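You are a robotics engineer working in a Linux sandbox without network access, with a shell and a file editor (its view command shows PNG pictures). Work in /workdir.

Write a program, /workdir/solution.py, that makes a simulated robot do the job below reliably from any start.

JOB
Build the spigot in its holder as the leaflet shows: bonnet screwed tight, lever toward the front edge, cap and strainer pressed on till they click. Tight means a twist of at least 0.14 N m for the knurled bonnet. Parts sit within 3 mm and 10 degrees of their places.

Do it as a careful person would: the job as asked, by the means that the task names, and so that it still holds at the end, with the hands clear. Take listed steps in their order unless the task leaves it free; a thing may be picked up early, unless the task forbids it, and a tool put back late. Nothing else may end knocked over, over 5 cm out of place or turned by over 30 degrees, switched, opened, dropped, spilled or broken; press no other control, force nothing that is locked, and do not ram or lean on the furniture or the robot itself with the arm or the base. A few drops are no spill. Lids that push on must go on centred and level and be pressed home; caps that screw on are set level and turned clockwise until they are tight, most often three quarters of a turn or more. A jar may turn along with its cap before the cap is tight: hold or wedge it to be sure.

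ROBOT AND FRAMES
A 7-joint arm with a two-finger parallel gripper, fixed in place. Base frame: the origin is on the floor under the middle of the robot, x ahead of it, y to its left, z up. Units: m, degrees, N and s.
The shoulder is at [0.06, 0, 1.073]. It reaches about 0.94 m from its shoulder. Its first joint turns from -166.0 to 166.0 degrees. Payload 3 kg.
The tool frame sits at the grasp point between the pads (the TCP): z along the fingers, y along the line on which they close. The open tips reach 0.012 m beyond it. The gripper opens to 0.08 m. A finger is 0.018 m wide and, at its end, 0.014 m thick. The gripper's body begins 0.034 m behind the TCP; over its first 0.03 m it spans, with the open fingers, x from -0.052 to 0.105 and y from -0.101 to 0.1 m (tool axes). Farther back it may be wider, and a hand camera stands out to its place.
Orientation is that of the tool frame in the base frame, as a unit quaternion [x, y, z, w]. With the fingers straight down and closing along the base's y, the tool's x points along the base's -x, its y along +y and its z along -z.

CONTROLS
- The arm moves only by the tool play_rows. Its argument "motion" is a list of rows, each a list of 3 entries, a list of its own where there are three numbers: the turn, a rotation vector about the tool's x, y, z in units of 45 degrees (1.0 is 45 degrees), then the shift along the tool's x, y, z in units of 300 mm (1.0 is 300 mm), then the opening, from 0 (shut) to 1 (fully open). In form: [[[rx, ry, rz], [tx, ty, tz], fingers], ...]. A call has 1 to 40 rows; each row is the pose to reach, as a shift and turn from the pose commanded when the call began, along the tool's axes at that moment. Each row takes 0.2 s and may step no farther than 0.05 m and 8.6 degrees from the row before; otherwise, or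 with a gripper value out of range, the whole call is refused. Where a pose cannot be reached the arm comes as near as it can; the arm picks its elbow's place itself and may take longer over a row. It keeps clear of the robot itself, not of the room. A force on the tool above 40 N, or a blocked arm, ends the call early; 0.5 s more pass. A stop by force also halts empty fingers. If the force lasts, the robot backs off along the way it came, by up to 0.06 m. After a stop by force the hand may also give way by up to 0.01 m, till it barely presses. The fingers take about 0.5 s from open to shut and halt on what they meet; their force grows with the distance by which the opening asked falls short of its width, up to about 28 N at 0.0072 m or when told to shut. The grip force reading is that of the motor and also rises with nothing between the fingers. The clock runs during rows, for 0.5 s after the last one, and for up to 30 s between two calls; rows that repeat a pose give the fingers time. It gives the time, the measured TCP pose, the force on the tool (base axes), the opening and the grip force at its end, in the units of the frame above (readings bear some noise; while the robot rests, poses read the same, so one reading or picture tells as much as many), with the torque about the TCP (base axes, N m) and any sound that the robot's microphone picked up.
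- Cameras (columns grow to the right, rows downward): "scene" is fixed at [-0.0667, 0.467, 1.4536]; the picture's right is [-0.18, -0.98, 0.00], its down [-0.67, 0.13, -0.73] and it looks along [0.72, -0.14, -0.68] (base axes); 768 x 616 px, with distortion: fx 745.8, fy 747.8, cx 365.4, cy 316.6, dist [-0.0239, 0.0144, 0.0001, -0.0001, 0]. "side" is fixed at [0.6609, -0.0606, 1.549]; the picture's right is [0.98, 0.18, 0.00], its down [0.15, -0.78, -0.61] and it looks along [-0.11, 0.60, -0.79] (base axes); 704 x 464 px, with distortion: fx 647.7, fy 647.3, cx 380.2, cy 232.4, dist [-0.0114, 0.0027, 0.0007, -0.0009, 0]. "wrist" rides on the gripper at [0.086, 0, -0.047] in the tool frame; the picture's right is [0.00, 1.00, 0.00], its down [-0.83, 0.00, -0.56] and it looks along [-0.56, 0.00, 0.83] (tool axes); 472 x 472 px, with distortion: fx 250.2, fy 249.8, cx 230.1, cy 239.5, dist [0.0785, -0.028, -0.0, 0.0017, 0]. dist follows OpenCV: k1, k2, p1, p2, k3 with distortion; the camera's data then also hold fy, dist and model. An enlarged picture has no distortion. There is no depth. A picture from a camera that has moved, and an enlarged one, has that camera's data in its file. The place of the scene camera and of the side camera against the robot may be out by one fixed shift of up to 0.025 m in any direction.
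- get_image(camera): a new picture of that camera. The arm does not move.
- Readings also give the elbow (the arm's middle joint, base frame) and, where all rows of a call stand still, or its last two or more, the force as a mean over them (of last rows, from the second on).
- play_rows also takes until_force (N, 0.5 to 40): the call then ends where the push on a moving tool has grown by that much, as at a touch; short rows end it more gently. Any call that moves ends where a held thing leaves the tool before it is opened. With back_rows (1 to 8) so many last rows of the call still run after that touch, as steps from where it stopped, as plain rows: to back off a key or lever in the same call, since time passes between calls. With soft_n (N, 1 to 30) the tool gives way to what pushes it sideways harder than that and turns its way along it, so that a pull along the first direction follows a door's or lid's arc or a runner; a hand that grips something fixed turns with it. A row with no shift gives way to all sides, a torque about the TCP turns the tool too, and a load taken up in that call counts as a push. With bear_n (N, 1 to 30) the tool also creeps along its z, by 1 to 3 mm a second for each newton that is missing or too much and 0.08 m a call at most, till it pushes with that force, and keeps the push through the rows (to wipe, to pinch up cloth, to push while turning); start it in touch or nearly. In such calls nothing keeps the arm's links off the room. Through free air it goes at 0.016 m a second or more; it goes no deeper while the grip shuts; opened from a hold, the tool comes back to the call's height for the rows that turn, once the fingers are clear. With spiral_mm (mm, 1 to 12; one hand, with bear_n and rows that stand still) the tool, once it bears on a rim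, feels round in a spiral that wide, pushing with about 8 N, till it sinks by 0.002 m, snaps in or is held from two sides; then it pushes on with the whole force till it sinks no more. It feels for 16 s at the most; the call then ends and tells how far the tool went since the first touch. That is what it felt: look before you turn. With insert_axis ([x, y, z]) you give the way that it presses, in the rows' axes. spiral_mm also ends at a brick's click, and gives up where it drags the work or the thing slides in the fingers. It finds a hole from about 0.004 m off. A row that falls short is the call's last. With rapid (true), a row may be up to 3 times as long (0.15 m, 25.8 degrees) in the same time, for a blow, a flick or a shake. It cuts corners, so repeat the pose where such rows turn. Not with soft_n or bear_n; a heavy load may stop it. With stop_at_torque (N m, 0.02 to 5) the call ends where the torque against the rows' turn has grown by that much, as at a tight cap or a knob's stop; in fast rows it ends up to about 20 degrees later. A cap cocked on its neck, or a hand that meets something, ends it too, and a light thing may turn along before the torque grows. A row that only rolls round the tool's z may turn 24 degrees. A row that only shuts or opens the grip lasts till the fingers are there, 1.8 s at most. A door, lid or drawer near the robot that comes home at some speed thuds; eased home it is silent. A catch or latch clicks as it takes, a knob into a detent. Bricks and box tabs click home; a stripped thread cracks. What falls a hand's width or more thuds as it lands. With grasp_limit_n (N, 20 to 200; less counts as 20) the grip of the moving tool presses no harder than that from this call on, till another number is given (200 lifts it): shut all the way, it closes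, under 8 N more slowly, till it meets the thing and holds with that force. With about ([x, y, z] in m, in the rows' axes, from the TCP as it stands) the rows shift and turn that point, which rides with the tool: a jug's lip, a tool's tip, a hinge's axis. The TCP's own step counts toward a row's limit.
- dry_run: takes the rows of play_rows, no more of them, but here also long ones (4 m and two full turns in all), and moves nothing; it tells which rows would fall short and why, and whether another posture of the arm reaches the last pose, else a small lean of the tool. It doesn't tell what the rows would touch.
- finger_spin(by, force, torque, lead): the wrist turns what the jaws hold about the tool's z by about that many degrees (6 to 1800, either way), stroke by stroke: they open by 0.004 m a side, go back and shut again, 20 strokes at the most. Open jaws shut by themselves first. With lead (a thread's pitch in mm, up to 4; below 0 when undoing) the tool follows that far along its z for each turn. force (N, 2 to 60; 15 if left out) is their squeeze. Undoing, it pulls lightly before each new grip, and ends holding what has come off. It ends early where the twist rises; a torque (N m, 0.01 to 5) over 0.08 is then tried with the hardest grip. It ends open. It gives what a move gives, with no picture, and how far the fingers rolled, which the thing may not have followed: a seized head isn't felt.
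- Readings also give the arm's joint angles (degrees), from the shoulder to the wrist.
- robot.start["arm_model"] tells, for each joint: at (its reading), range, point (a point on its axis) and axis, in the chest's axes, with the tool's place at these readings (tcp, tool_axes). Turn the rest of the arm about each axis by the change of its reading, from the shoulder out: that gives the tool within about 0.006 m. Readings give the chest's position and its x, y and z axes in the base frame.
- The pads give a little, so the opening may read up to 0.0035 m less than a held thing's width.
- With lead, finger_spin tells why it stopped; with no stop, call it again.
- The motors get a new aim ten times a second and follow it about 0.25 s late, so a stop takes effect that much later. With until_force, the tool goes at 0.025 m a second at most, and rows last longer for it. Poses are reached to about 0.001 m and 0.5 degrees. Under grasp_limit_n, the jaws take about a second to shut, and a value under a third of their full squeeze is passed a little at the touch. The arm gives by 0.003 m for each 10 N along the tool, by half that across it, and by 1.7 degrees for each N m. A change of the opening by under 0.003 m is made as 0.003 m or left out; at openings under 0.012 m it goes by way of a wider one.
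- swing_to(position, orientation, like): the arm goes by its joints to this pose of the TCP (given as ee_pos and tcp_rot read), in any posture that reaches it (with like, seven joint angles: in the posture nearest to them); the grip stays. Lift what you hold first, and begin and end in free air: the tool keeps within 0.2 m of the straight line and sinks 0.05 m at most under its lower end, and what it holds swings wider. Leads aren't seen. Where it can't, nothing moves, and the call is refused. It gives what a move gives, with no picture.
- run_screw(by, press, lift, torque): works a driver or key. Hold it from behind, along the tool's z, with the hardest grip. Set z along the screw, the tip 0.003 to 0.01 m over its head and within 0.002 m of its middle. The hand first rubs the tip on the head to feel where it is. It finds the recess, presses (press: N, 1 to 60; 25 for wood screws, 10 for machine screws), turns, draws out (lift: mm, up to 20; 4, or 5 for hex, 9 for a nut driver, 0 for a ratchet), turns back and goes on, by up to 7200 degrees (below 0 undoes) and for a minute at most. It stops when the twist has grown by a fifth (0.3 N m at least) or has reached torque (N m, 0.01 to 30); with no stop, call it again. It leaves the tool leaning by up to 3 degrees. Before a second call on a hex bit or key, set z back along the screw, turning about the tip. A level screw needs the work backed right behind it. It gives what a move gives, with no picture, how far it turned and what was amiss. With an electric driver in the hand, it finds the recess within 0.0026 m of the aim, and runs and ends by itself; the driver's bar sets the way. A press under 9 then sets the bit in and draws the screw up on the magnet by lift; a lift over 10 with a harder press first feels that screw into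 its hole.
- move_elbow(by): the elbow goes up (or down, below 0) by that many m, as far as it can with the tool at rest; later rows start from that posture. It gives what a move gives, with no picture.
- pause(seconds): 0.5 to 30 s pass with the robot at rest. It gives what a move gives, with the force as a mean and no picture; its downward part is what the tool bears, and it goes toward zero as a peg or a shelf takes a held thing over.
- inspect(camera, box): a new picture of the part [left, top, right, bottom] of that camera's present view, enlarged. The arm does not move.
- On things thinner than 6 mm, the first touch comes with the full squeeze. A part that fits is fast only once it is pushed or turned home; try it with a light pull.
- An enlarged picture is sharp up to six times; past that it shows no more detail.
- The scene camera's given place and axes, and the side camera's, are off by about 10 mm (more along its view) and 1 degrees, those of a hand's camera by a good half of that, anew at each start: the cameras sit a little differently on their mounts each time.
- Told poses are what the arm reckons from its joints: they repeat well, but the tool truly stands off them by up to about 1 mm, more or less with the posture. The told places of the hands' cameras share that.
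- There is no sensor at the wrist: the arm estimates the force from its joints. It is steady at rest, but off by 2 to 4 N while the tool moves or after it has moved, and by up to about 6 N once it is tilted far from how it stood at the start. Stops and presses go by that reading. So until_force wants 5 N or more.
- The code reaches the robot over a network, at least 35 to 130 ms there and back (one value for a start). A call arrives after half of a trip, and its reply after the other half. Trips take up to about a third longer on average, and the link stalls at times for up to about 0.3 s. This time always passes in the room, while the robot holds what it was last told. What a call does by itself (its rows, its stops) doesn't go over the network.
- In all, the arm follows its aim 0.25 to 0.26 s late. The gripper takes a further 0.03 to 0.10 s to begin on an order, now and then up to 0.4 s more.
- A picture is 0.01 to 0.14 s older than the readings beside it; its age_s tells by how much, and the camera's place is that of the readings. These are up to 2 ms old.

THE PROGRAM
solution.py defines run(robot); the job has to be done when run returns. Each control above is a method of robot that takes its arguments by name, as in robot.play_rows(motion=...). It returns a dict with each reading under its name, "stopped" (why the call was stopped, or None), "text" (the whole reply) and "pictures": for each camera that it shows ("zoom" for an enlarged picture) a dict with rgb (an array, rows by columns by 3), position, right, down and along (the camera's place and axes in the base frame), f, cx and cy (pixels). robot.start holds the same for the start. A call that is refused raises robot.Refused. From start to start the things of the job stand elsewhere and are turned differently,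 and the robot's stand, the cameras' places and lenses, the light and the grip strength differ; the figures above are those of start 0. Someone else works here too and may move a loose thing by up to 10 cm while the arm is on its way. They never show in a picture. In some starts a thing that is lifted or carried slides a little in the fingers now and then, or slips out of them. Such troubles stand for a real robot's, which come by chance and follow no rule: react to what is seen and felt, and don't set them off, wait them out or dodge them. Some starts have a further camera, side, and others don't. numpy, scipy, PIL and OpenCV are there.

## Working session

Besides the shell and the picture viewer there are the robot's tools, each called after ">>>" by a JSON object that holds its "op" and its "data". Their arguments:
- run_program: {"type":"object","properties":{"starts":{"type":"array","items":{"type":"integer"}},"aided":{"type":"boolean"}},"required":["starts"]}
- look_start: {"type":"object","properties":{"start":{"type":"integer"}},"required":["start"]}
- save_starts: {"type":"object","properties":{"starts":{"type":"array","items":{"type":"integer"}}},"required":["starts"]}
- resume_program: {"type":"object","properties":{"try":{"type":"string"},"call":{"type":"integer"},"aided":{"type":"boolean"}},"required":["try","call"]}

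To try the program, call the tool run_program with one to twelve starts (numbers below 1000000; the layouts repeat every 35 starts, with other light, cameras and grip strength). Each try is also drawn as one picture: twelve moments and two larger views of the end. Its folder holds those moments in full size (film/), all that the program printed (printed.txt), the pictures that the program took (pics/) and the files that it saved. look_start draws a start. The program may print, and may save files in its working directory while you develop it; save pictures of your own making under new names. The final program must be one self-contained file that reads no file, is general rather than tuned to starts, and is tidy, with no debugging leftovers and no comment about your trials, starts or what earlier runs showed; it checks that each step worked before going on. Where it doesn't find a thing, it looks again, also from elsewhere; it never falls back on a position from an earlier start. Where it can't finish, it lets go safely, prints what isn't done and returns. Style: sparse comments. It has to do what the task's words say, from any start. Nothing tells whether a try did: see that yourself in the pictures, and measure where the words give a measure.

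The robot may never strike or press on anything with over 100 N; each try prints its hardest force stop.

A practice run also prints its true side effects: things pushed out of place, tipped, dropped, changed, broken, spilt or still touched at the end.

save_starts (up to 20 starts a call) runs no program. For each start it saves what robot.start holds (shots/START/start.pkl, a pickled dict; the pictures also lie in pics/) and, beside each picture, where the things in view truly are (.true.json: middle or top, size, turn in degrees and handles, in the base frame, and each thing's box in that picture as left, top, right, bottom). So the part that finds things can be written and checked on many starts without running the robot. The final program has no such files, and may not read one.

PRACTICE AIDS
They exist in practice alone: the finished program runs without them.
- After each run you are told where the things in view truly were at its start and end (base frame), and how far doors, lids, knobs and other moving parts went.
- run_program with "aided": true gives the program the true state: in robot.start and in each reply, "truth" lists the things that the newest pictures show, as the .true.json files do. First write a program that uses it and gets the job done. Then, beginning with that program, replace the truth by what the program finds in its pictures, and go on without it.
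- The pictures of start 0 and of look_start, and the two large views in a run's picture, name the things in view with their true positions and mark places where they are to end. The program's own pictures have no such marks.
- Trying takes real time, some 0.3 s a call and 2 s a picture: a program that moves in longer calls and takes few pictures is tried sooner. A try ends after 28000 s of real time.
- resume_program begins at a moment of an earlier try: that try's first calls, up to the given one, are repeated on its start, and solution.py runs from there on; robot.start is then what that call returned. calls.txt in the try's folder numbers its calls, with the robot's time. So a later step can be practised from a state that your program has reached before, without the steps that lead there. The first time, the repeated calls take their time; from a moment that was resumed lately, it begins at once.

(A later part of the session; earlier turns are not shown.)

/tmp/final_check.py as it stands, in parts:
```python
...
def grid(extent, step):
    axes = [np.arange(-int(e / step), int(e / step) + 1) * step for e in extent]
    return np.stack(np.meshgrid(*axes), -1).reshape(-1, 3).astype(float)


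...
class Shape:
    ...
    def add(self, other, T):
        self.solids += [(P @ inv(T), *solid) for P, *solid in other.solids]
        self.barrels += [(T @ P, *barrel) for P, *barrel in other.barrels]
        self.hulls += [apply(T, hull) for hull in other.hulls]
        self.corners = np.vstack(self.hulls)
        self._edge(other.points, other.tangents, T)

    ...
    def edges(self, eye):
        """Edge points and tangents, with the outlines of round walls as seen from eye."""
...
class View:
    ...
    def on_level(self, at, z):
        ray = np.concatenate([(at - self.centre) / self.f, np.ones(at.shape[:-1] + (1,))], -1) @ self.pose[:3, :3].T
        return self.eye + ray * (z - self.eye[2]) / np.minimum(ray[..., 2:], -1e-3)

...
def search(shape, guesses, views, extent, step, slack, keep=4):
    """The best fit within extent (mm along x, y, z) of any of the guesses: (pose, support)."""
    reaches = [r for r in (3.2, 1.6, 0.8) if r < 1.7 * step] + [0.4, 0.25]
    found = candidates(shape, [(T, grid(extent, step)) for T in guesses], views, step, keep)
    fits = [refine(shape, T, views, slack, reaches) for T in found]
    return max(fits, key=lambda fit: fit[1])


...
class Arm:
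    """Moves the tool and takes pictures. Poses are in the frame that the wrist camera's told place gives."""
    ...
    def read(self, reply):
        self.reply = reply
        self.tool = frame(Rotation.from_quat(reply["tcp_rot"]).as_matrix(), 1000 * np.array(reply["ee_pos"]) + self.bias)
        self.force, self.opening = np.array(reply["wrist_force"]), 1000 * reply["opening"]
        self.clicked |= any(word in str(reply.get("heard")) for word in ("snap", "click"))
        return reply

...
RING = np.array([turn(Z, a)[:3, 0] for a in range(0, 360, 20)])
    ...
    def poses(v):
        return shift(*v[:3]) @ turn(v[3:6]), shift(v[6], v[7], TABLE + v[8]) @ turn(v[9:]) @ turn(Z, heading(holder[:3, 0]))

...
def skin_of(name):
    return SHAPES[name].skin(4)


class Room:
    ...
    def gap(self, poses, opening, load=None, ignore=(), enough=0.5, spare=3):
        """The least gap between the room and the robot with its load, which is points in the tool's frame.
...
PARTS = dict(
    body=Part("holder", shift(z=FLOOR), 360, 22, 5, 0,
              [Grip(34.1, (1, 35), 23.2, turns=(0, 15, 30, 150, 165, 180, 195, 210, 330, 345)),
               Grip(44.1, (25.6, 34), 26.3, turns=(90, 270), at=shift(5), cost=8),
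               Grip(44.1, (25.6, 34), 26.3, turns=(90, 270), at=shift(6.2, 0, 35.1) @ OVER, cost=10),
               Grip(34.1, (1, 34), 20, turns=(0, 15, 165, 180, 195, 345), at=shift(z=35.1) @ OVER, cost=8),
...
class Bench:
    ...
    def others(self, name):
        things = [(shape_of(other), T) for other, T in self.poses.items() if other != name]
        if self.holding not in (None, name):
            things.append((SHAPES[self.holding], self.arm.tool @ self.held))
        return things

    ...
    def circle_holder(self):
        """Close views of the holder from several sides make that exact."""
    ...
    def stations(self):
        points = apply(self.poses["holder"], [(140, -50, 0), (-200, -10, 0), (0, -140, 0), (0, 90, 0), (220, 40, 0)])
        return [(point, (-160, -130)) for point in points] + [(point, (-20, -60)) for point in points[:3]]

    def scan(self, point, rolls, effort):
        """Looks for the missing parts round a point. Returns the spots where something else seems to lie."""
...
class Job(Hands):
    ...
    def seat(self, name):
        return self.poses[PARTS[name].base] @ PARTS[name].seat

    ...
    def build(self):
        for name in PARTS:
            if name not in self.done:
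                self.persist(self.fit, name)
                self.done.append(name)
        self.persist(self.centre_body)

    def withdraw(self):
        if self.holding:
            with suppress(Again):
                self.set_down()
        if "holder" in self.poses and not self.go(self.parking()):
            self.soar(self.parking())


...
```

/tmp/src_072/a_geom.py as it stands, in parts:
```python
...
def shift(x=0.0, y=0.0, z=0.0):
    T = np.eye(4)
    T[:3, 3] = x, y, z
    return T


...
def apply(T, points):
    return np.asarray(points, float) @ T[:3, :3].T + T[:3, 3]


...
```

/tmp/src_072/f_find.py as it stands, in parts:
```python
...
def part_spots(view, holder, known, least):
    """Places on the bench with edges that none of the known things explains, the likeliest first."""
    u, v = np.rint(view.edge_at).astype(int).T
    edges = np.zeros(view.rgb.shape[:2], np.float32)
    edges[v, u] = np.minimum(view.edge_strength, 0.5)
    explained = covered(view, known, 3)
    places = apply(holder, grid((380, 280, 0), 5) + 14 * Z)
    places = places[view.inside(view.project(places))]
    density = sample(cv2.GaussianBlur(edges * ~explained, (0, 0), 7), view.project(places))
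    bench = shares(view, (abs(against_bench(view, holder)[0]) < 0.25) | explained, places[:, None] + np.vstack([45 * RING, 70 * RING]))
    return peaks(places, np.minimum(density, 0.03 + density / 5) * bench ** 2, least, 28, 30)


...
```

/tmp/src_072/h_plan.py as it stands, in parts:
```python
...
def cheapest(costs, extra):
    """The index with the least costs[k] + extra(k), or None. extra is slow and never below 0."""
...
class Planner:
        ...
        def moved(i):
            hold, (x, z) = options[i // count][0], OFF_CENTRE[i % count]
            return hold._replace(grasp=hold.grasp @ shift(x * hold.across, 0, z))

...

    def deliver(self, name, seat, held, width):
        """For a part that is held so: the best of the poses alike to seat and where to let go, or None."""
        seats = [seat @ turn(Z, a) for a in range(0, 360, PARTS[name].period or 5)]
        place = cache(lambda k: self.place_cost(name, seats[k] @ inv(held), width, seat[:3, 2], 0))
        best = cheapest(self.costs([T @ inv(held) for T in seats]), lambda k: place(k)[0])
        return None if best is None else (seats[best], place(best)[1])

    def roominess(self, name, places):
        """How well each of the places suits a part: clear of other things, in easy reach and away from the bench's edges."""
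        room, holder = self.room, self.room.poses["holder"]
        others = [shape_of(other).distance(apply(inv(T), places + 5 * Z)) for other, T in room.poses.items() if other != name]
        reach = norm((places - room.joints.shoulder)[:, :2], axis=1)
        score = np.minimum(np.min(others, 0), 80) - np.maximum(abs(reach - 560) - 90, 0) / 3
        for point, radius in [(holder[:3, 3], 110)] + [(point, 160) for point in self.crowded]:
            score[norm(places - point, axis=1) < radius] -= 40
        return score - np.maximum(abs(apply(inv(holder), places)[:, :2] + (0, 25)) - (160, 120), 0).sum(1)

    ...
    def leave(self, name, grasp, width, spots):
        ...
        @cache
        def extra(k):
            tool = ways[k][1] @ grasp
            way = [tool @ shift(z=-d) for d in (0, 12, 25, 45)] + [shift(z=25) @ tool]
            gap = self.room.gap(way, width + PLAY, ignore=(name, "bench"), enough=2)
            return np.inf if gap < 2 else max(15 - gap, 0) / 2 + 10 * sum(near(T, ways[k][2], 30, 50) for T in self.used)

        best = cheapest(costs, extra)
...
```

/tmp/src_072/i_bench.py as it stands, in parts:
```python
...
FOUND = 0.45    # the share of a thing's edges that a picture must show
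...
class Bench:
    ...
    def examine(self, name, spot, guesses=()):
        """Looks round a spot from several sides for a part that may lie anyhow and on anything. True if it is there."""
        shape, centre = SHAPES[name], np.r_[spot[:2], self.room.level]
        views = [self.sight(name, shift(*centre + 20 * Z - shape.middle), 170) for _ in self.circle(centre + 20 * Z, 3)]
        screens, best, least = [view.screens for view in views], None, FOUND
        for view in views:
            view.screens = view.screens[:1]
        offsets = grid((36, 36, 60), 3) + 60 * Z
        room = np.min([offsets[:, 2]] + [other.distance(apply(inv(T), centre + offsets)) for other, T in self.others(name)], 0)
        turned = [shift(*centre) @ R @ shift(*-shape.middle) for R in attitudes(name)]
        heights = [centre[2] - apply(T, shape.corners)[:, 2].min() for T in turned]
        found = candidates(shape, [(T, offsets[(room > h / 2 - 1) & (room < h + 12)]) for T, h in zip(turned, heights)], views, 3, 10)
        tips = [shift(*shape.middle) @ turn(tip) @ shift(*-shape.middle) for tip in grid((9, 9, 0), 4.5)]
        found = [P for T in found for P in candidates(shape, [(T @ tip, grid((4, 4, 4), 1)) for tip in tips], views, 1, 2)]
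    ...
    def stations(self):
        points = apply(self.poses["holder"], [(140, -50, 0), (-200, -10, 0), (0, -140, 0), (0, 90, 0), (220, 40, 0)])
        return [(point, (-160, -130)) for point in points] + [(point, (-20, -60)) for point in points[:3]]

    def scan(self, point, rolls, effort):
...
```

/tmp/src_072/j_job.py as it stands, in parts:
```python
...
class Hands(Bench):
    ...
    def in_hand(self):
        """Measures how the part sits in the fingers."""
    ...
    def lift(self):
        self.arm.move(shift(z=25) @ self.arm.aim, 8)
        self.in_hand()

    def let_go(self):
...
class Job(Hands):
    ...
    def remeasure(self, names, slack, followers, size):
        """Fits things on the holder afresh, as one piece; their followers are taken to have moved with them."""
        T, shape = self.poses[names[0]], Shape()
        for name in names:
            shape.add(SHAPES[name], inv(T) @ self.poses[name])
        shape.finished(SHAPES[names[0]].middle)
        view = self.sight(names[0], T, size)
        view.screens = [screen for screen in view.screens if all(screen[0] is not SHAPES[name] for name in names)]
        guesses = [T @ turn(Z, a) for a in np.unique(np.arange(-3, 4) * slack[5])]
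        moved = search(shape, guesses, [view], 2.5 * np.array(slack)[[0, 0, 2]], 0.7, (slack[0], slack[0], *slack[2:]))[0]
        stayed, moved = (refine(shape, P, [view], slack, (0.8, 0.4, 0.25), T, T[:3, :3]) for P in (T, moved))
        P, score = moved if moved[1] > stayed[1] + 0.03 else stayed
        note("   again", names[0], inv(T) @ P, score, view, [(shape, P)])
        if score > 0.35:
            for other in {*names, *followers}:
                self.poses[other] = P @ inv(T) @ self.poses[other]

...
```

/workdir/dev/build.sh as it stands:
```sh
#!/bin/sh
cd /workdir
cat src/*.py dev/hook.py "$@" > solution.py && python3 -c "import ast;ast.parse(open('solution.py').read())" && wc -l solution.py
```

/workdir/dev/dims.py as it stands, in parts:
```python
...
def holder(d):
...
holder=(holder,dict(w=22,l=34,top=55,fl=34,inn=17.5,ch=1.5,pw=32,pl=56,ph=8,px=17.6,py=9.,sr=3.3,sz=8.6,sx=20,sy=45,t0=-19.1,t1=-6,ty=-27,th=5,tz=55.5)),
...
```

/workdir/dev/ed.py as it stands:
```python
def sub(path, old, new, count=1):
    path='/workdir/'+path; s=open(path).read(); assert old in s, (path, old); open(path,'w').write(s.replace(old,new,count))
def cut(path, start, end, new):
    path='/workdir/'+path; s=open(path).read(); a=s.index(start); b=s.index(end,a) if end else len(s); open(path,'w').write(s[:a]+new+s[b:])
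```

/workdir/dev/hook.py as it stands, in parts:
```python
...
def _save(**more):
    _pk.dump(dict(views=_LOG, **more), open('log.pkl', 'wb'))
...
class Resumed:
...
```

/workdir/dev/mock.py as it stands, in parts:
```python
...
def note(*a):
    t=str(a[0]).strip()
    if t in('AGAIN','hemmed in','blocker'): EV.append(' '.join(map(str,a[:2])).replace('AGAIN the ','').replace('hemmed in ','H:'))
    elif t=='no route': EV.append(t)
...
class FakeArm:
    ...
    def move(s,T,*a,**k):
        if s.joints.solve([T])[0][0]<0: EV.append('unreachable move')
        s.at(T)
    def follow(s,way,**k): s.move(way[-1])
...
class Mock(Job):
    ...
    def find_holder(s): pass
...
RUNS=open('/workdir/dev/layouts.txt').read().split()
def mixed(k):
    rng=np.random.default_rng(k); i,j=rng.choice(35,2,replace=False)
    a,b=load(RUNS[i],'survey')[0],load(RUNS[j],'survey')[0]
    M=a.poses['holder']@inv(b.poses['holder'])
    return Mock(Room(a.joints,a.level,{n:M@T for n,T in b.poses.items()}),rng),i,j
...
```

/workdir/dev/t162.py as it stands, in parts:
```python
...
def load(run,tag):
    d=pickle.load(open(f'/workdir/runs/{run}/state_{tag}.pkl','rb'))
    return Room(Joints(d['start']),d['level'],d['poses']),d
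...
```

View /workdir/v/m1.png

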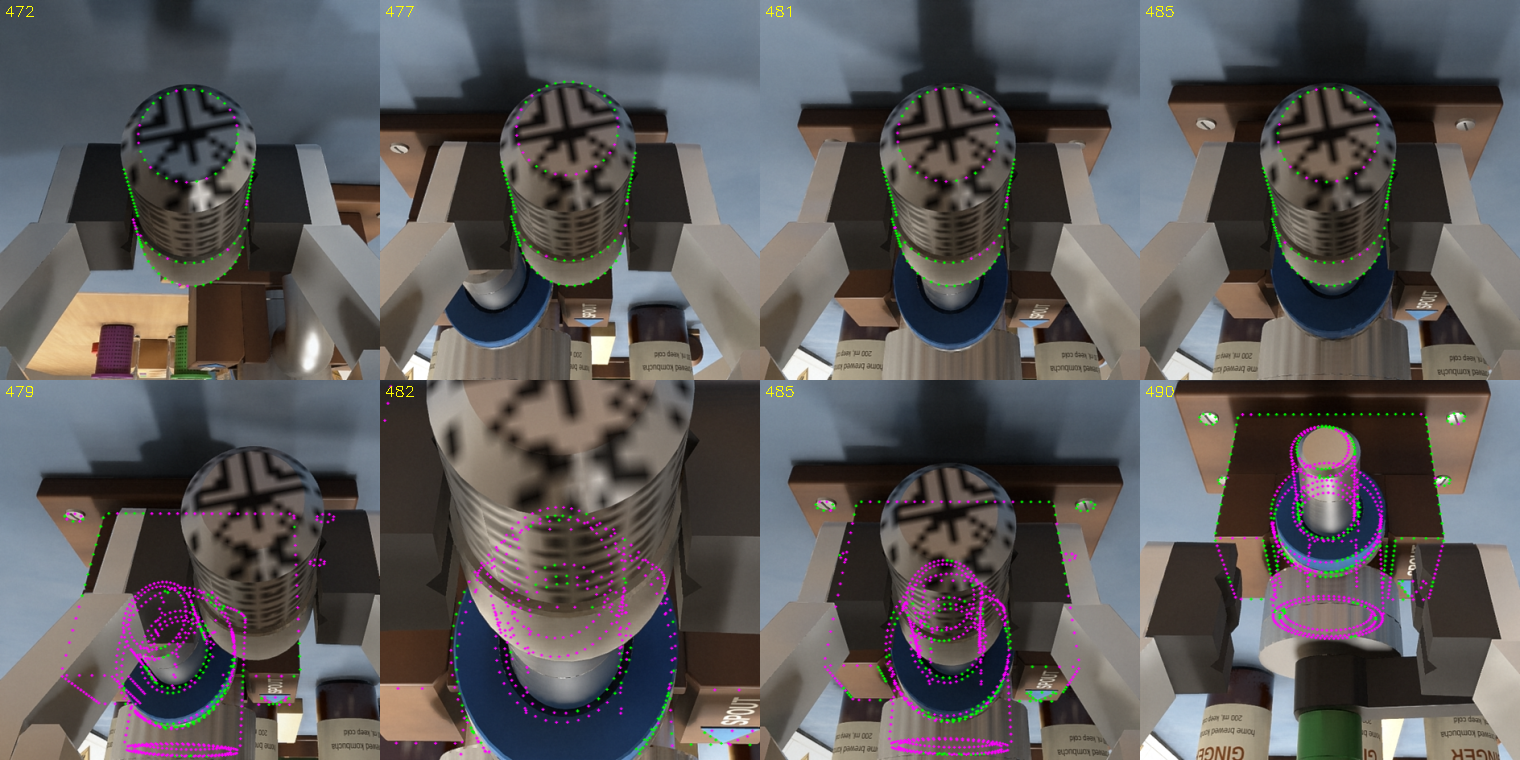

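```bash
cd /workdir && python3 - <<'E'
import glob,re,numpy as np
big=[];n=0
for f in sorted(glob.glob('runs/0[567]*/notes.txt')):
    stage='';L=open(f).read().split('\n')
    for i,l in enumerate(L):
        if 'DONE' in l: stage=l.split()[-1]
        m=re.search(r'again (body|holder|core) \[(\S+) (\S+) (\S+) \| (\S+) (\S+) (\S+)\] (\S+) #(\d+)',l)
        if m:
            v=[float(x) for x in m.groups()[1:8]]; n+=1
            if v[6]>0.35 and (abs(v[0])>2.9 or abs(v[1])>1.5 or abs(v[5])>4 or m[1]=='holder' and max(map(abs,v[:3]))>1.3): big.append((f[5:-10],'after',stage,m[1],v,m[9]))
print(n,len(big))
for b in big: print(*b)
E
grep -h "body off" runs/0[567]*/notes.txt | awk '{gsub(/\[/,"");print $4}' | sort -n | awk '{a[NR]=$1} END{print NR,a[1],a[2],a[3],a[int(NR*.1)],a[int(NR/2)],a[int(NR*.9)],a[NR-2],a[NR-1],a[NR]}'
```

```text
6278 32
056_start14 after cap body [-4.1, -0.24, -0.01, 0.0, 0.0, 0.2, 0.52] 159
056_start17 after seal body [2.98, 0.59, 0.0, -0.0, -0.0, 0.2, 0.7] 103
056_start17 after cap body [-3.57, 0.53, -0.01, 0.0, 0.0, -0.4, 0.62] 157
056_start21 after seal body [4.08, 0.01, 0.0, -0.0, 0.0, 1.6, 0.74] 118
056_start21 after cap body [-4.19, 0.45, -0.0, 0.0, -0.0, -1.6, 0.38] 168
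056_start22 after cap body [-3.27, -0.35, -0.01, -0.0, -0.0, 1.0, 0.53] 203
056_start24 after cap body [-3.45, 0.14, -0.0, 0.0, -0.0, 0.4, 0.61] 165
056_start25 after seal body [2.94, 0.67, 0.01, -0.0, 0.0, 0.3, 0.69] 108
056_start25 after cap body [-3.74, -0.3, -0.01, 0.0, -0.0, -0.3, 0.58] 154
058_start21 after  body [-4.14, 0.56, 0.01, -0.0, 0.0, -0.9, 0.51] 21
059_start26 after cap body [-5.08, -0.42, -0.01, 0.0, 0.0, 0.9, 0.69] 148
059_start27 after cap body [-3.51, 0.22, 0.0, -0.0, 0.0, -0.2, 0.81] 160
059_start31 after cap body [-4.12, -0.29, 0.01, 0.0, 0.0, 1.3, 0.47] 142
060_start62 after cap body [-4.66, -0.06, -0.01, 0.0, 0.0, -0.6, 0.72] 150
064_start72 after cap body [4.21, 0.04, -0.01, -0.0, 0.0, 0.0, 0.66] 159
064_start73 after cap body [-3.63, -0.31, 0.0, 0.0, 0.0, 0.7, 0.39] 156
064_start76 after cap body [-3.74, 0.03, 0.0, -0.0, 0.0, -0.3, 0.7] 152
064_start81 after cap body [-4.19, 0.16, 0.0, 0.0, -0.0, -0.1, 0.56] 149
066_start94 after cap body [-5.0, 0.73, 0.0, 0.0, -0.0, -0.5, 0.72] 149
066_start96 after cap body [-2.91, -0.13, -0.0, 0.0, -0.0, 0.3, 0.43] 151
066_start98 after cap body [-4.47, -0.16, -0.01, 0.0, -0.0, -0.0, 0.73] 152
066_start99 after cap body [-3.28, 0.04, -0.01, -0.0, -0.0, -0.2, 0.65] 157
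067_start119 after cap body [-4.05, 0.01, -0.0, 0.0, 0.0, 0.1, 0.45] 167
067_start123 after cap body [-4.46, -0.28, -0.01, -0.0, -0.0, -0.1, 0.67] 154
067_start136 after gasket body [6.89, -0.47, -0.02, 0.0, 0.0, -1.3, 0.5] 211
067_start136 after gasket body [-5.15, 0.11, -0.0, -0.0, -0.0, -0.3, 0.52] 216
070_start162 after cap body [-3.26, 0.1, -0.0, 0.0, -0.0, -0.5, 0.61] 162
071_start171 after cap body [-3.33, 0.1, -0.01, -0.0, 0.0, -0.2, 0.68] 174
071_start197 after gasket body [3.07, -0.19, -0.01, -0.0, 0.0, 0.4, 0.48] 203
072_start165 after cap body [-3.86, 0.04, -0.0, 0.0, 0.0, -0.1, 0.62] 168
072_start169 after cap body [-3.03, 0.27, 0.0, 0.0, 0.0, -0.7, 0.65] 156
072_start231 after seal body [3.88, 0.55, 0.0, -0.0, 0.0, 1.9, 0.67] 118
107 -3.29 -2.98 -2.54 -2.24 -1.54 -0.07 0.35 0.44 0.64
```

```bash
cd /workdir && cat > /tmp/rng.py <<'E'
import glob,pickle,numpy as np
lo,hi=[],[]
for f in sorted(glob.glob('/workdir/runs/0[67][0-9]*/log.pkl')):
    L=pickle.load(open(f,'rb'))['views']; xs=[]
    for v in L:
        P=v['poses']
        if P and 'holder' in P and 'body' in P:
            D=np.linalg.inv(P['holder'])@P['body']
            if abs(D[:2,3]).max()<15 and 25<D[2,3]<40: xs.append(D[:2,3])
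    if xs:
        xs=np.array(xs); lo.append((xs[:,0].min().round(1),f[14:-8])); hi.append((xs[:,0].max().round(1),abs(xs[:,1]).max().round(1),f[14:-8]))
print(len(lo)); print([(float(a),b) for a,b in sorted(lo)[:8]]); print([(float(a),float(y),b) for a,y,b in sorted(hi)[-12:]]); print(sorted(float(h[1]) for h in hi)[-8:])
E
python3 /tmp/rng.py; sed -n '/^def holder_shape/,/^def liner/p' src/c_parts.py; tail -n +26 /tmp/mock_a.txt | cut -c1-200
```

```text
70
[(-3.9, '060_start52'), (-3.4, '066_start89'), (-3.3, '060_start65'), (-3.3, '066_start91'), (-3.2, '072_start231'), (-3.1, '060_start60'), (-3.1, '072_start170'), (-3.0, '060_start34')]
[(2.2, 0.7, '070_start162'), (2.3, 0.6, '067_start119'), (2.4, 1.0, '071_start197'), (2.6, 0.7, '072_start231'), (2.9, 0.5, '066_start98'), (2.9, 0.8, '064_start73'), (3.1, 0.8, '064_start72'), (3.2, 0.6, '060_start62'), (3.2, 0.6, '067_start123'), (3.2, 0.7, '066_start94'), (3.5, 1.2, '066_start96'), (4.8, 0.7, '067_start136')]
[0.9, 1.0, 1.0, 1.0, 1.1, 1.1, 1.2, 1.2]
def holder_shape():
    s = Shape(3.0)
    w, l, top = 21.8, 33.83, 55.85
    s.box((-32, 32), (-56, 56), (0, 8))
    s.box((-w, w), (-l, l), (8, FLOOR))
    for j in (-1, 1):
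        s.prism([(-FLOOR, j * l), (-top, j * l), (-top, j * 19.6), (2 - top, j * 17.6), (-FLOOR, j * 17.6)], -w, w, ALONG_X)
        s.line((-w, j * 19.6, top), (-w, j * l, top), (w, j * l, top), (w, j * 19.6, top), (-w, j * 19.6, top))
        s.line((-17.8, j * 17.6, top - 2), (17.8, j * 17.6, top - 2))
        s.line((-17.8, j * 17.6, FLOOR), (17.8, j * 17.6, FLOOR))
        s.line((-w, j * l, 8), (w, j * l, 8))
        s.line((j * w, -l, 8), (j * w, l, 8))
        s.line((j * w, -8.75, FLOOR), (j * w, 8.75, FLOOR))
        for i in (-1, 1):
            s.box((i * 17.8, i * w), (j * 8.75, j * 17.6), (FLOOR, top - 0.5))
            s.line((i * w, j * l, 8), (i * w, j * l, top))
            for x in (17.8, w):
                s.line((i * x, j * 8.75, FLOOR), (i * x, j * 8.75, top - 3))
            s.circle(3.16, 8.75, shift(i * 20.05, j * 45.05))
    s.line(*ARROW, ARROW[0])
    return s.finished((0, 0, 36))


def shank_shape():
    s = Shape(1.0)
    s.tube(0, 8.02, 27.05, 60.6, SHANK)
    s.tube(0, 6.5, 60, 62.1, SHANK, outlined=False)
    for r, x in (8.02, 60.65), (6.53, 62.1):
        s.circle(r, x, SHANK)
    return s.finished(apply(SHANK, (0, 0, 58)))


def body_shape():
    s = Shape()
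    s.add(shank_shape(), np.eye(4))
    s.tube(13.4, 17.05, 0.7, 35)
    s.tube(0, 16, 0, 2.5, outlined=False)
    s.tube(14.7, 16.7, 30, 35.55, outlined=False)
    s.tube(0, 8, 15, 24, SHANK, outlined=False)
    s.tube(0, 15.8, 24.1, 27.05, SHANK)
    s.tube(0, 7.5, -40, -16, SHANK)
    s.tube(0, 7.5, 3, 22, shift(x=-43), outlined=False)
    for r, z in (16.75, 35.55), (14.67, 35.55), (13.4, 34.2), (17.05, 0.7):
        s.circle(r, z)
    for x in (24.1, 27.05):
        s.circle(15.8, x, SHANK)
    return s.finished((0, 0, 25))


def liner_shape():
25 stand 17 parts 5 35s FAIL the seal can't be reached | H:seal; blocker None; H:strainer; blocker None
26 stand 29 parts 17 66s  | 
27 stand 24 parts 0 78s  | 
28 stand 29 parts 22 52s  | 
29 stand 31 parts 1 58s  | H:seal
30 stand 3 parts 8 67s  | H:seal
31 stand 31 parts 18 92s  | H:seal; H:gasket; H:strainer
32 stand 29 parts 5 63s  | 
33 stand 15 parts 29 46s  | 
34 stand 0 parts 2 62s  | 
35 stand 3 parts 11 106s  | H:gasket
36 stand 6 parts 13 132s  | 
37 stand 5 parts 24 55s  | H:strainer
38 stand 17 parts 8 34s FAIL the seal can't be reached | H:seal; blocker None; H:strainer; blocker None
39 stand 17 parts 33 118s  | H:seal; H:gasket; H:strainer
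```

```bash
cd /workdir && cat > /tmp/m2.py <<'E'
import sys
sys.argv=['x']
exec(open('/workdir/dev/mock.py').read())
for k in (19,25,38):
    job,i,j=mixed(k); P=job.poses; sh=job.room.joints.shoulder
    print(k,i,j,RUNS[i],{n:(P[n][:2,3].round().tolist(),round(norm((P[n][:3,3]-sh)[:2]))) for n in('holder','seal','strainer')},sh.round())
rs=[]
for r in RUNS:
    a=load(r,'survey')[0]; sh=a.joints.shoulder
    rs.append((round(max(norm((a.poses[n][:3,3]-sh)[:2]) for n in PARTS)),round(norm((a.poses['holder'][:3,3]-sh)[:2])),round(sh[2]),r))
print(sorted(rs)[-12:])
E
OMP_NUM_THREADS=1 python3 /tmp/m2.py
```

```text
Traceback (most recent call last):
  File "/tmp/m2.py", line 3, in <module>
    exec(open('/workdir/dev/mock.py').read())
    ~~~~^^^^^^^^^^^^^^^^^^^^^^^^^^^^^^^^^^^^^
  File "<string>", line 3, in <module>
  File "<string>", line 1, in <module>
  File "<string>", line 3, in <module>
ModuleNotFoundError: No module named 'mont'
```

```bash
cd /workdir && OMP_NUM_THREADS=1 PYTHONPATH=/workdir/dev python3 /tmp/m2.py
```

```text
Traceback (most recent call last):
  File "/tmp/m2.py", line 3, in <module>
    exec(open('/workdir/dev/mock.py').read())
    ~~~~^^^^^^^^^^^^^^^^^^^^^^^^^^^^^^^^^^^^^
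  File "<string>", line 3, in <module>
  File "<string>", line 1, in <module>
  File "<string>", line 2, in <module>
  File "/workdir/src/a_geom.py", line 7, in <module>
    import cv2
ModuleNotFoundError: No module named 'cv2'
```

```bash
cd /workdir && echo $PYTHONPATH; cp /tmp/m2.py dev/m2.py && OMP_NUM_THREADS=1 python3 dev/m2.py
```

```text
19 14 20 067_start119 {'holder': ([236.0, 705.0], 726), 'seal': ([381.0, 847.0], 906), 'strainer': ([348.0, 739.0], 793)} [  60.   -0. 1073.]
25 17 5 067_start122 {'holder': ([585.0, 506.0], 729), 'seal': ([740.0, 581.0], 894), 'strainer': ([721.0, 469.0], 810)} [  60.   -0. 1073.]
38 17 8 067_start122 {'holder': ([585.0, 506.0], 729), 'seal': ([704.0, 619.0], 893), 'strainer': ([692.0, 506.0], 810)} [  60.   -0. 1073.]
[(857, 693, 1073, '064_start78'), (858, 694, 1073, '064_start75'), (859, 726, 1073, '067_start119'), (860, 694, 1073, '066_start85'), (869, 669, 1073, '067_start125'), (870, 731, 1073, '066_start91'), (873, 712, 1073, '067_start130'), (873, 739, 1073, '066_start102'), (878, 711, 1073, '064_start73'), (878, 713, 1073, '070_start162'), (880, 729, 1073, '067_start122'), (881, 715, 1073, '067_start109')]
```

```bash
cd /workdir && pkill -f dev/mock.py; cp -r src /tmp/src_073 && python3 - <<'E'
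exec(open('dev/ed.py').read())
sub('src/j_job.py','''        P, score = moved if moved[1] > stayed[1] + 0.03 else stayed
''','''        # The face of a gasket on the shank would pass for the flange behind it.
        deceived = "gasket" in self.built and (inv(T) @ moved[0])[0, 3] > 3
        P, score = moved if moved[1] > stayed[1] + 0.03 and not deceived else stayed
''')
sub('src/j_job.py','''        self.arm.move(shift(z=25) @ self.arm.aim, 8)
        self.in_hand()
''','''        way = self.planner.way_up(self.arm.aim, self.width, apply(self.held, skin_of(self.holding)))
        note("   lift", (way[-1] - self.arm.aim)[:3, 3])
        self.arm.follow(way)
        self.in_hand()
''')
sub('src/h_plan.py','''    def deliver(self, name, seat, held, width):
''','''    def way_up(self, tool, width, load):
        """The tool's poses as it lifts a load; it first draws it out from under anything that is above."""
        sides = [0 * X, *(k * way for k in (12, 24, 36) for way in RING)]
        ways = [[shift(*k * side + z * Z) @ tool for k, z in ((0.5, 6), (1, 12), (1, 18), (1, 25), (1, 42), (1, 60))] for side in sides]
        gaps = (lambda k: self.room.gap(ways[k], width, load, ("bench", "rest"), enough=-9, spare=-2))
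        return ways[cheapest(norm(sides, axis=1) / 8, lambda k: max(2 - gaps(k), 0))][:4]

    def deliver(self, name, seat, held, width):
''')
sub('src/h_plan.py','''        gaps = (lambda k: self.room.gap(ways[k], width, load, ("bench", "rest"), enough=-9, spare=-2))
        return ways[cheapest(norm(sides, axis=1) / 8, lambda k: max(2 - gaps(k), 0))][:4]
''','''        squeeze = lambda k: max(2 - self.room.gap(ways[k], width, load, ("bench", "rest"), enough=-9, spare=-2), 0)
        return ways[cheapest(norm(sides, axis=1) / 8, squeeze)][:4]
''')
sub('src/h_plan.py','''        squeeze = lambda k: max(2 - self.room.gap(ways[k], width, load, ("bench", "rest"), enough=-9, spare=-2), 0)
        return ways[cheapest(norm(sides, axis=1) / 8, squeeze)][:4]
''','''
        def extra(k):
            return max(2 - self.room.gap(ways[k], width, load, ignore=("bench", "rest"), enough=-9, spare=-2), 0)

        return ways[cheapest(norm(sides, axis=1) / 8, extra)][:4]
''')
sub('src/h_plan.py','''clear of other things, in easy reach and away from the bench's edges."""''','''clear of things and their ways, in easy reach, away from the bench's edges."""''')
sub('src/h_plan.py','''        reach = norm((places - room.joints.shoulder)[:, :2], axis=1)
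''','''        ways = np.vstack([np.linspace(T[:3, 3], holder[:3, 3], 12) for other, T in room.poses.items() if other in PARTS and other != name])
        others.append(20 + cKDTree(ways[:, :2]).query(places[:, :2])[0])
        reach = norm((places - room.joints.shoulder)[:, :2], axis=1)
''')
E
cat dev/t162.py; grep -n "cKDTree" src/a_geom.py
```

```text
exec(open('/workdir/dev/lib.py').read())
def note(*a): pass
def load(run,tag):
    d=pickle.load(open(f'/workdir/runs/{run}/state_{tag}.pkl','rb'))
    return Room(Joints(d['start']),d['level'],d['poses']),d
if __name__=='__main__':
    np.set_printoptions(precision=1,suppress=True,linewidth=160)
    for run,tag in (('070_start162','survey'),('067_start127','survey'),('070_start162','gasket')):
        room,d=load(run,tag)
        fut=room.copy()
        for name,part in PARTS.items():
            if name=='strainer': break
            if name not in d['built']: fut.poses[name]=fut.poses[part.base]@part.seat
        seat=fut.poses['body']@PARTS['strainer'].seat
        H=inv(room.poses['holder'])
        print(run,tag,'strainer',(H@room.poses['strainer'])[:3,3],(H@room.poses['strainer'])[:3,2]*10,'body',(H@fut.poses['body'])[:3,3],'shoulder',apply(H,room.joints.shoulder))
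        tool=shift(600,0,1000)@DOWN
        t=time.time(); P=Planner(fut); h=P.plan('strainer',fut.poses['strainer'],seat,tool)
        print(' plan',time.time()-t,h and (H@h.lying@h.grasp), h and h.across, h and P.pick_cost('strainer',h))
        if h: print('  gap',fut.gap([h.lying@h.grasp@shift(z=-k) for k in (0,12,25,45)],h.width+PLAY), fut.joints.solve([h.lying@h.grasp@shift(z=-k) for k in (0,12,25,45)])[0])
        t=time.time(); h=P.plan_aside('strainer',fut.poses['strainer'],tool)
        print(' aside',time.time()-t,h and (H@h.lying@h.grasp), h and h.across)
        t=time.time(); print(' shove',P.plan_shove('strainer') is not None,time.time()-t)
11:from scipy.spatial import cKDTree
```

```bash
cd /workdir && python3 - <<'E'
exec(open('dev/ed.py').read())
sub('src/h_plan.py','''        ways = np.vstack([np.linspace(T[:3, 3], holder[:3, 3], 12) for other, T in room.poses.items() if other in PARTS and other != name])
        others.append(20 + cKDTree(ways[:, :2]).query(places[:, :2])[0])
''','''        ways = [np.linspace(T[:2, 3], holder[:2, 3], 20) for other, T in room.poses.items() if other in {"holder", *PARTS} - {name}]
        others.append(45 + cKDTree(np.vstack(ways)).query(places[:, :2])[0])
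''')
sub('src/f_find.py','''    places = apply(holder, grid((380, 280, 0), 5) + 14 * Z)
''','''    along = apply(inv(holder), view.on_level(view.centre, holder[2, 3]))[0]
    places = apply(holder, grid((380, 280, 0), 5) + (1.3 * (along - np.clip(along, -230, 230)), 0, 14))
''')
sub('src/i_bench.py','''        points = apply(self.poses["holder"], [(140, -50, 0), (-200, -10, 0), (0, -140, 0), (0, 90, 0), (220, 40, 0)])
        return [(point, (-160, -130)) for point in points] + [(point, (-20, -60)) for point in points[:3]]
''','''        """Points to look at, each with the rolls of the hand to do it with: round the holder, and at last far along the bench."""
        points = apply(self.poses["holder"], [(140, -50, 0), (-200, -10, 0), (0, -140, 0), (0, 90, 0), (220, 40, 0), (-480, -40, 0)])
        return [(points[k], (-160, -130)) for k in range(6)] + [(points[k], (-20, -60)) for k in (0, 1, 2, 5)]
''')
E
ls dev/; sed -n 380,400p runs/073_start241/calls.txt | tr '\n' ';'; cat dev/run_res*.py 2>/dev/null | head -40
```

```text
ba0.py
before.py
build.sh
devlib.py
dims.py
ed.py
final.py
fit0.py
fit1.py
fitdims.py
hook.py
layouts.txt
lib.py
m2.py
margins.py
mock.py
mont.py
n.sh
old
r1.py
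run_collect.py
run_d1.py
run_dev.py
run_e1.py
run_g1.py
run_h1.py
run_h2.py
run_i1.py
run_phys.py
show.py
sp.py
st.py
sum.sh
sv.py
t1.py
t10.py
t11.py
t12.py
t13.py
t14.py
t15.py
t16.py
t162.py
t162b.py
t17.py
t18.py
t19.py
t196.py
t2.py
t20.py
t21.py
t22.py
t23.py
t24.py
t249.py
t25.py
t26.py
t27.py
t28.py
t29.py
t3.py
t30.py
t31.py
t32.py
t33.py
t34.py
t35.py
t36.py
t37.py
t38.py
t39.py
t4.py
t40.py
t41.py
t42.py
t43.py
t44.py
t45.py
t46.py
t5.py
t50.py
t51.py
t52.py
t53.py
t54.py
t55.py
t56.py
t57.py
t6.py
t60.py
t61.py
t62.py
t63.py
t64.py
t65.py
t66.py
t67.py
t68.py
t69.py
t7.py
t70.py
t71.py
t72.py
t73.py
t8.py
t9.py
t_aside.py
t_hem.py
t_m2.py
t_margin.py
tab.py
tags.py
tr.py
truth.py
wide.py
380 696.3 s play_rows;381 696.4 s inspect;382 696.7 s inspect;383 697.4 s inspect;384 697.8 s inspect;385 699.4 s play_rows;386 699.5 s inspect;387 699.9 s inspect;388 703.0 s play_rows;389 704.0 s play_rows;390 705.0 s play_rows;391 706.0 s play_rows;392 707.0 s play_rows;393 708.0 s play_rows;394 709.0 s play_rows;395 710.2 s play_rows;396 711.7 s play_rows;397 711.8 s inspect;398 712.2 s inspect;399 712.9 s inspect;400 731.3 s play_rows;
```

>>> {"op": "save_starts", "data": {"starts": [241]}}

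```text
shots/241: start.pkl, pics/000_scene.true.json, pics/000_wrist.true.json, pics/000_side.true.json
```

```bash
cd /workdir && cat > dev/run_r.py <<'E'
def rebuilt(robot, old, upto):
    job = Job(Resumed(robot, old))
    class R: start = old
    job.arm.told_mount = Arm(R).told_mount
    job.arm.asked = 80
    job.find_holder(); job.circle_holder()
    for name in list(PARTS)[:upto]:
        job.poses[name] = job.seat(name); job.built.append(name); job.done.append(name)
    for k, st in enumerate(job.stations()[:2]): job.scan(*st, k)
    return job
def finish(job):
    try: job.build()
    except Exception: note("FAILED", _tb.format_exc())
    job.withdraw(); print(job.done, job.doubts); _save()
E
cat > dev/run_r241.py <<'E'
def run(robot):
    job = rebuilt(robot, _pk.load(open('/workdir/shots/241/start.pkl', 'rb')), 7)
    job.last_seen['gasket'] = apply(job.poses['holder'], (-125, 0, 0))
    finish(job)
E
dev/build.sh dev/run_r.py dev/run_r241.py
```

```text
2353 solution.py
```

>>> {"op": "resume_program", "data": {"try": "073_start241", "call": 399}}

```text
start 241: the program ran to its end; ended at 1519 s after 403 calls; force stops 0; side effects: none; picture: runs/076_start241/film.png
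truly, at the start (base frame, m): spigot body middle [0.215, 0.61, 0.758], turned 107.0 degrees; valve liner middle [0.331, 0.501, 0.755], turned 132.0 degrees; valve core middle [0.37, 0.424, 0.773], turned -69.0 degrees; stem seal middle [0.509, 0.721, 0.755], turned 0.0 degrees; spigot lever middle [0.44, 0.444, 0.746], turned -167.0 degrees; shank gasket middle [0.509, 0.666, 0.762], turned -90.0 degrees; knurled bonnet middle [0.425, 0.71, 0.75], turned -56.0 degrees; stem cap middle [0.485, 0.431, 0.748], turned -6.0 degrees; mesh strainer middle [0.514, 0.609, 0.757], turned 167.0 degrees; gift bottle middle [0.123, 0.515, 0.812], turned -25.0 degrees; gift bottle middle [0.123, 0.6, 0.812], turned 0.0 degrees; carrying handle middle [-0.045, 0.476, 0.761], turned 90.0 degrees; handle rest middle [-0.045, 0.475, 0.749], turned 0.0 degrees; gift bottle middle [0.123, 0.685, 0.812], turned 25.0 degrees; carrier base middle [-0.045, 0.595, 0.746], turned 0.0 degrees
truly, at the end (base frame, m): spigot body middle [0.434, 0.605, 0.792], turned 0.0 degrees; valve liner middle [0.434, 0.605, 0.793], turned 180.0 degrees; valve core middle [0.434, 0.605, 0.811], turned -3.0 degrees; stem seal middle [0.434, 0.604, 0.811], turned -179.0 degrees; spigot lever middle [0.433, 0.584, 0.828], turned -3.0 degrees; shank gasket middle [0.464, 0.605, 0.792], turned 90.0 degrees; knurled bonnet middle [0.434, 0.605, 0.812], turned -6.0 degrees; stem cap middle [0.434, 0.605, 0.843], turned -1.0 degrees; mesh strainer middle [0.501, 0.605, 0.792], turned 90.0 degrees; gift bottle middle [0.123, 0.515, 0.812], turned -25.0 degrees; gift bottle middle [0.123, 0.6, 0.812], turned 0.0 degrees; gift bottle middle [0.123, 0.685, 0.812], turned 25.0 degrees; parts rest middle [0.509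, 0.665, 0.748], turned 0.0 degrees
  return _methods._mean(a, axis=axis, dtype=dtype,
  ret = ret.dtype.type(ret / rcount)
['body', 'liner', 'core', 'seal', 'bonnet', 'lever', 'cap', 'gasket', 'strainer'] []
```

```bash
cd /workdir && grep -v "try \|spot \|examined\|push\|again\|stayed" runs/076_start241/notes.txt | cut -c1-170 | tail -48; grep -n "\.mean(\|np.mean\|median" src/*.py | cut -c1-170
```

```text
c218    elbow raised 56.77 [94.7, 22.5, -28.3, 123.0, 20.8, 42.8, 25.4]
c233 rest [507.34 666.07 739.28 | 0.0 0.0 0.2] 0.61
c234 gasket on rest [-4.2 1.3 21.9 | z 1.000 -0.004 0.001 yaw 0.4] 0.25 #131
c250 rest [507.05 665.89 739.25 | 0.0 0.0 0.2] 0.43
c251 gasket on rest [4.6 -0.1 21.9 | z 1.000 -0.009 0.005 yaw -0.0] 0.25 #147
c280 rest [-251.34 549.95 739.57 | 0.0 0.0 0.1] 0.51
c296 gasket plan lean 20 roll -181 G [-3.1 0.0 1.1 | z 0.940 -0.000 -0.342 yaw -0.0] 31.80
c300 gasket lies [-70.2 509.1 755.9 | z -0.243 0.970 -0.023 yaw -141.7] 0.85 change [-0.34 -0.02 0.71 | -0.1 1.3 -0.1] #178
c300 gasket plan lean 22 roll -181 G [-3.1 0.0 1.1 | z 0.940 -0.000 -0.342 yaw -0.0] 31.80
c303 gasket lies [-70.4 509.1 755.7 | z -0.242 0.970 -0.005 yaw -160.2] 0.82 change [0.20 0.26 0.09 | -0.0 -1.0 -0.2] #179
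c305    stopped: stopped in row 2: the held thing left the tool; the commanded pose is now the measured one [2.8, -0.4, 1.6]
c305    lift [0.0, 0.0, 25.0]
c307 in hand [-0.2 -0.1 4.0 | z 0.942 -0.007 -0.336 yaw -179.3] 0.80 change [-0.0, -0.3, 0.6] [-0.3, -1.3, -0.0] open 29.60 4.20 #180
c307 gasket deliver lean 20 roll -129 drop 20.0
c312 in hand [-0.2 -0.1 4.0 | z 0.943 -0.006 -0.334 yaw -178.8] 0.75 change [0.0, -0.0, -0.0] [-0.1, -0.1, 0.1] open 29.60 3.90 #181
c316 in hand [-0.2 -0.1 4.0 | z 0.942 -0.007 -0.335 yaw -178.1] 0.76 change [-0.0, 0.0, -0.0] [-0.2, 0.1, 0.0] open 29.60 4.20 #184
c317    shank [0.5, -0.0, 0.1] 0.84 #185
c322 in hand [-0.2 -0.1 4.0 | z 0.929 -0.002 -0.370 yaw -178.2] 0.78 change [0.0, -0.0, 0.1] [0.1, 2.1, 0.2] open 31.40 6.30 #186
c322 gasket inserted [0.46 0.09 19.32 | -0.2 2.3 -0.3] [1.7, 2.2, -0.2] False
c328 gasket on base [-1.2 -0.3 22.0 | z 0.001 -0.002 1.000 yaw -175.6] 0.82 #189
c328 gasket press lean 25 roll 46
c333    dragging [0.0, -1.0, 3.8]
c353 gasket on base [-0.5 -0.2 -0.1 | z -0.003 -0.012 1.000 yaw -175.6] 0.65 #194
c353 gasket felt -1.02 seen -0.10
c353    truth []
c353 DONE gasket
c353 strainer plan lean 11 roll -38 G [-3.2 0.0 13.6 | z 0.985 -0.000 -0.174 yaw -0.0] 23.00
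c357 strainer lies [270.9 474.3 751.8 | z 0.179 -0.983 -0.046 yaw 100.4] 0.64 change [-0.48 -0.97 -0.50 | 0.4 1.5 0.0] #195
c357 strainer plan lean 13 roll -38 G [-3.2 0.0 13.6 | z 0.985 -0.000 -0.174 yaw -0.0] 23.00
c360 strainer lies [271.0 473.9 751.8 | z 0.178 -0.983 -0.046 yaw 100.4] 0.73 change [-0.00 0.11 0.41 | 0.1 -0.0 0.0] #196
c362    lift [0.0, 0.0, 25.0]
c364 in hand [-12.8 -0.0 5.6 | z 0.983 0.015 -0.181 yaw 1.2] 0.61 change [0.3, -0.8, 0.4] [0.1, 0.7, 0.8] open 21.80 32.10 #197
c364 strainer deliver lean 12 roll -130 drop 0.0
c368 in hand [-12.9 -0.2 5.0 | z 0.990 0.012 -0.139 yaw 1.4] 0.59 change [-0.1, -0.2, -0.5] [-0.0, -2.4, -0.2] open 21.80 31.70 #198
c372 in hand [-11.7 -0.2 4.5 | z 0.992 0.011 -0.126 yaw 1.5] 0.55 change [1.2, 0.0, -0.5] [-0.0, -0.8, -0.0] open 21.80 32.00 #201
c373    shank [-0.0, 0.2, 0.5] 0.66 #202
c376    heard snap in play_rows
c377 in hand [-11.7 -0.2 4.5 | z 0.992 0.011 -0.122 yaw 1.5] 0.57 change [-0.0, -0.0, -0.0] [-0.0, -0.2, -0.0] open 21.80 31.90 #203
c377 strainer inserted [-0.61 0.19 0.90 | -0.2 0.1 -0.0] [5.8, 0.9, 1.1] True
c383 strainer on base [-0.21 0.26 -0.25 | -0.6 0.0 5.0] 0.52 #206
c383    truth []
c383 DONE strainer
c385 body off [-2.25 0.11 -0.01 | 0.0 -0.0 -0.3]
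c385 strainer plan lean 21 roll -131 G [-3.1 0.0 14.1 | z 0.940 -0.000 -0.342 yaw -0.0] 23.00
c387 strainer lies [479.7 606.3 792.2 | z 1.000 0.003 -0.019 yaw 102.5] 0.68 change [-1.06 0.23 1.96 | -0.3 1.2 0.0] #209
c387 strainer plan lean 12 roll -129 G [-3.2 0.0 13.6 | z 0.985 -0.000 -0.174 yaw -0.0] 23.00
c390 strainer lies [478.7 606.5 791.5 | z 1.000 0.002 0.003 yaw 88.2] 0.69 change [0.69 0.12 -1.01 | -0.1 -1.3 0.0] #210
c397 body off [-0.88 0.06 0.00 | 0.0 -0.0 0.5]
src/b_shape.py:16:        n *= np.sign(np.sum(n * (a - a.mean(0))))
src/d_vision.py:30:        v, u = np.nonzero(strength[3:-3, 3:-3] > max(0.11, 2.8 * np.median(strength)))
src/e_arm.py:32:        middle = self.range[6].mean()
src/f_find.py:18:    return (mask[v, u] & view.inside(at)).mean(1)
src/f_find.py:55:    return min((holder, holder @ turn(Z, 180)), key=lambda T: sample(warmth, view.project(apply(T, weights @ ARROW))).mean())
src/f_find.py:61:    return np.array([np.median(sample(tint, at) if len(at) else tint) for tint in tints(view)])
src/h_plan.py:52:        return not self.across or np.mean((abs(x) < 8.3) & (abs(z - PAD) < 8.3)) * (high - low) > 3.6
src/h_plan.py:337:        foot = np.r_[skin.mean(0)[:2], skin[:, 2].min()]
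src/i_bench.py:105:        return self.coloured(name, view, view.project(seen)).mean() if len(seen) > least * len(front) else 0
src/i_bench.py:195:                                     sample(redness, view.project(apply(P, 9.5 * RING + (0, 56, 17.2)))).mean())
src/i_bench.py:260:            score = np.mean(sorted(score * self.credible(name, P, score, view) for P, score, view in singles)[-2:]) - overlap / 25
```

```bash
cd /workdir && python3 - <<'E'
exec(open('dev/ed.py').read())
sub('src/i_bench.py','''        screens, best, least = [view.screens for view in views], None, FOUND
''','''        if not views:
            return False
        screens, best, least = [view.screens for view in views], None, FOUND
''')
E
cat > dev/run_r249.py <<'E'
def run(robot):
    job = rebuilt(robot, _pk.load(open('/workdir/runs/074_start249/state_gasket.pkl', 'rb'))['start'], 8)
    job.fallen.add('strainer'); job.last_seen['strainer'] = apply(job.poses['holder'], (80, 0, 0))
    finish(job)
E
dev/build.sh dev/run_r.py dev/run_r249.py
```

```text
2355 solution.py
```

>>> {"op": "resume_program", "data": {"try": "073_start249", "call": 447}}

```text
start 249: the program ran to its end; ended at 818 s after 67 calls; force stops 0; side effects: none; picture: runs/077_start249/film.png
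truly, at the start (base frame, m): spigot body middle [0.597, 0.11, 0.758], turned 135.0 degrees; valve liner middle [0.656, 0.196, 0.755], turned -154.0 degrees; valve core middle [0.698, 0.318, 0.773], turned -46.0 degrees; stem seal middle [0.94, 0.046, 0.755], turned -54.0 degrees; spigot lever middle [0.75, -0.047, 0.746], turned 36.0 degrees; shank gasket middle [0.896, 0.013, 0.762], turned -144.0 degrees; knurled bonnet middle [0.701, 0.233, 0.75], turned -36.0 degrees; stem cap middle [0.746, -0.137, 0.748], turned -35.0 degrees; mesh strainer middle [0.853, -0.024, 0.757], turned 113.0 degrees; gift bottle middle [0.486, 0.242, 0.812], turned -70.0 degrees
truly, at the end (base frame, m): spigot body middle [0.769, 0.086, 0.792], turned -45.0 degrees; valve liner middle [0.769, 0.086, 0.793], turned 134.0 degrees; valve core middle [0.769, 0.086, 0.811], turned 137.0 degrees; stem seal middle [0.769, 0.085, 0.811], turned 85.0 degrees; spigot lever middle [0.754, 0.07, 0.828], turned -43.0 degrees; shank gasket middle [0.79, 0.065, 0.791], turned 45.0 degrees; knurled bonnet middle [0.769, 0.086, 0.812], turned -51.0 degrees; stem cap middle [0.769, 0.086, 0.843], turned -13.0 degrees; mesh strainer middle [0.826, 0.034, 0.751], turned 86.0 degrees; gift bottle middle [0.486, 0.242, 0.812], turned -70.0 degrees; gift bottle middle [0.547, 0.302, 0.812], turned -45.0 degrees; gift bottle middle [0.607, 0.362, 0.812], turned -20.0 degrees; carrying handle middle [0.34, 0.333, 0.761], turned 45.0 degrees
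['body', 'liner', 'core', 'seal', 'bonnet', 'lever', 'cap', 'gasket'] []
```

```bash
cd /workdir && cut -c1-190 runs/077_start249/notes.txt | tail -32
```

```text
c24 holder [212.1 563.6 743.9 | z 0.003 -0.010 1.000 yaw 44.8] 0.18
c26    swung [34.7, -5.8, -2.4, 137.7, -69.4, 64.2, -55.1] [33.1, -5.8, -0.7, 137.6, -69.1, 64.3, -55.3]
c29 holder [772.0 83.3 742.9 | z -0.003 0.003 1.000 yaw 134.2] 0.48
c30 holder [681.2 -199.3 735.1 | z 0.001 -0.000 1.000 yaw 18.5] 0.32
c32    swung [79.7, -5.8, -2.4, 137.7, -69.4, 64.2, -55.1] [75.1, -5.9, 2.3, 137.7, -69.1, 64.0, -55.2]
c35 holder [767.4 81.8 744.9 | z 0.003 -0.002 1.000 yaw 134.6] 0.61
c37 calibration 1 2 [2.11 1.59 4.49 | 0.0 -0.2 -0.3] [770.0 82.3 740.1 | z 0.000 -0.000 1.000 yaw -45.1] 0.15
c37 bench [-2.4, -1.2, 49.4]
c41 calibration 2 2 [2.29 1.74 4.43 | 0.1 -0.3 -0.4] [771.8 83.3 740.1 | z -0.000 -0.001 1.000 yaw -45.1] 0.35
c47 calibration 3 2 [1.88 1.58 4.69 | -0.1 -0.1 -0.5] [771.0 83.4 739.8 | z 0.001 0.000 1.000 yaw -44.8] 0.74
c53 calibration 4 2 [1.92 1.60 4.68 | -0.0 -0.2 -0.5] [771.1 83.4 739.8 | z 0.001 0.001 1.000 yaw -44.8] 0.74
c58 rest [895.2 11.9 739.7 | z 0.000 0.000 1.000 yaw 126.7] 0.76
c59 strainer on rest [23.3 -59.6 17.7 | z -1.000 0.003 -0.021 yaw 0.2] 0.65 #26
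c60 spot [80.0 5.0 14.0 | z -0.000 -0.001 1.000 yaw 44.8] strainer 0.60 #27
c61 spot [68.6 1.9 11.5 | z -0.000 -0.001 1.000 yaw 44.8] strainer 0.63 #28
c64 blocker None
c64 FAILED Traceback (most recent call last):
  File "solution.py", line 2349, in finish
    try: job.build()
         ~~~~~~~~~^^
  File "solution.py", line 2248, in build
    self.persist(self.fit, name)
    ~~~~~~~~~~~~^^^^^^^^^^^^^^^^
  File "solution.py", line 2214, in persist
    return step(*arguments)
  File "solution.py", line 2194, in fit
    self.make_room(name)
    ~~~~~~~~~~~~~~^^^^^^
  File "solution.py", line 2232, in make_room
    raise Unfinished(f"the {name} can't be reached")
<run_path>.Unfinished: the strainer can't be reached
```

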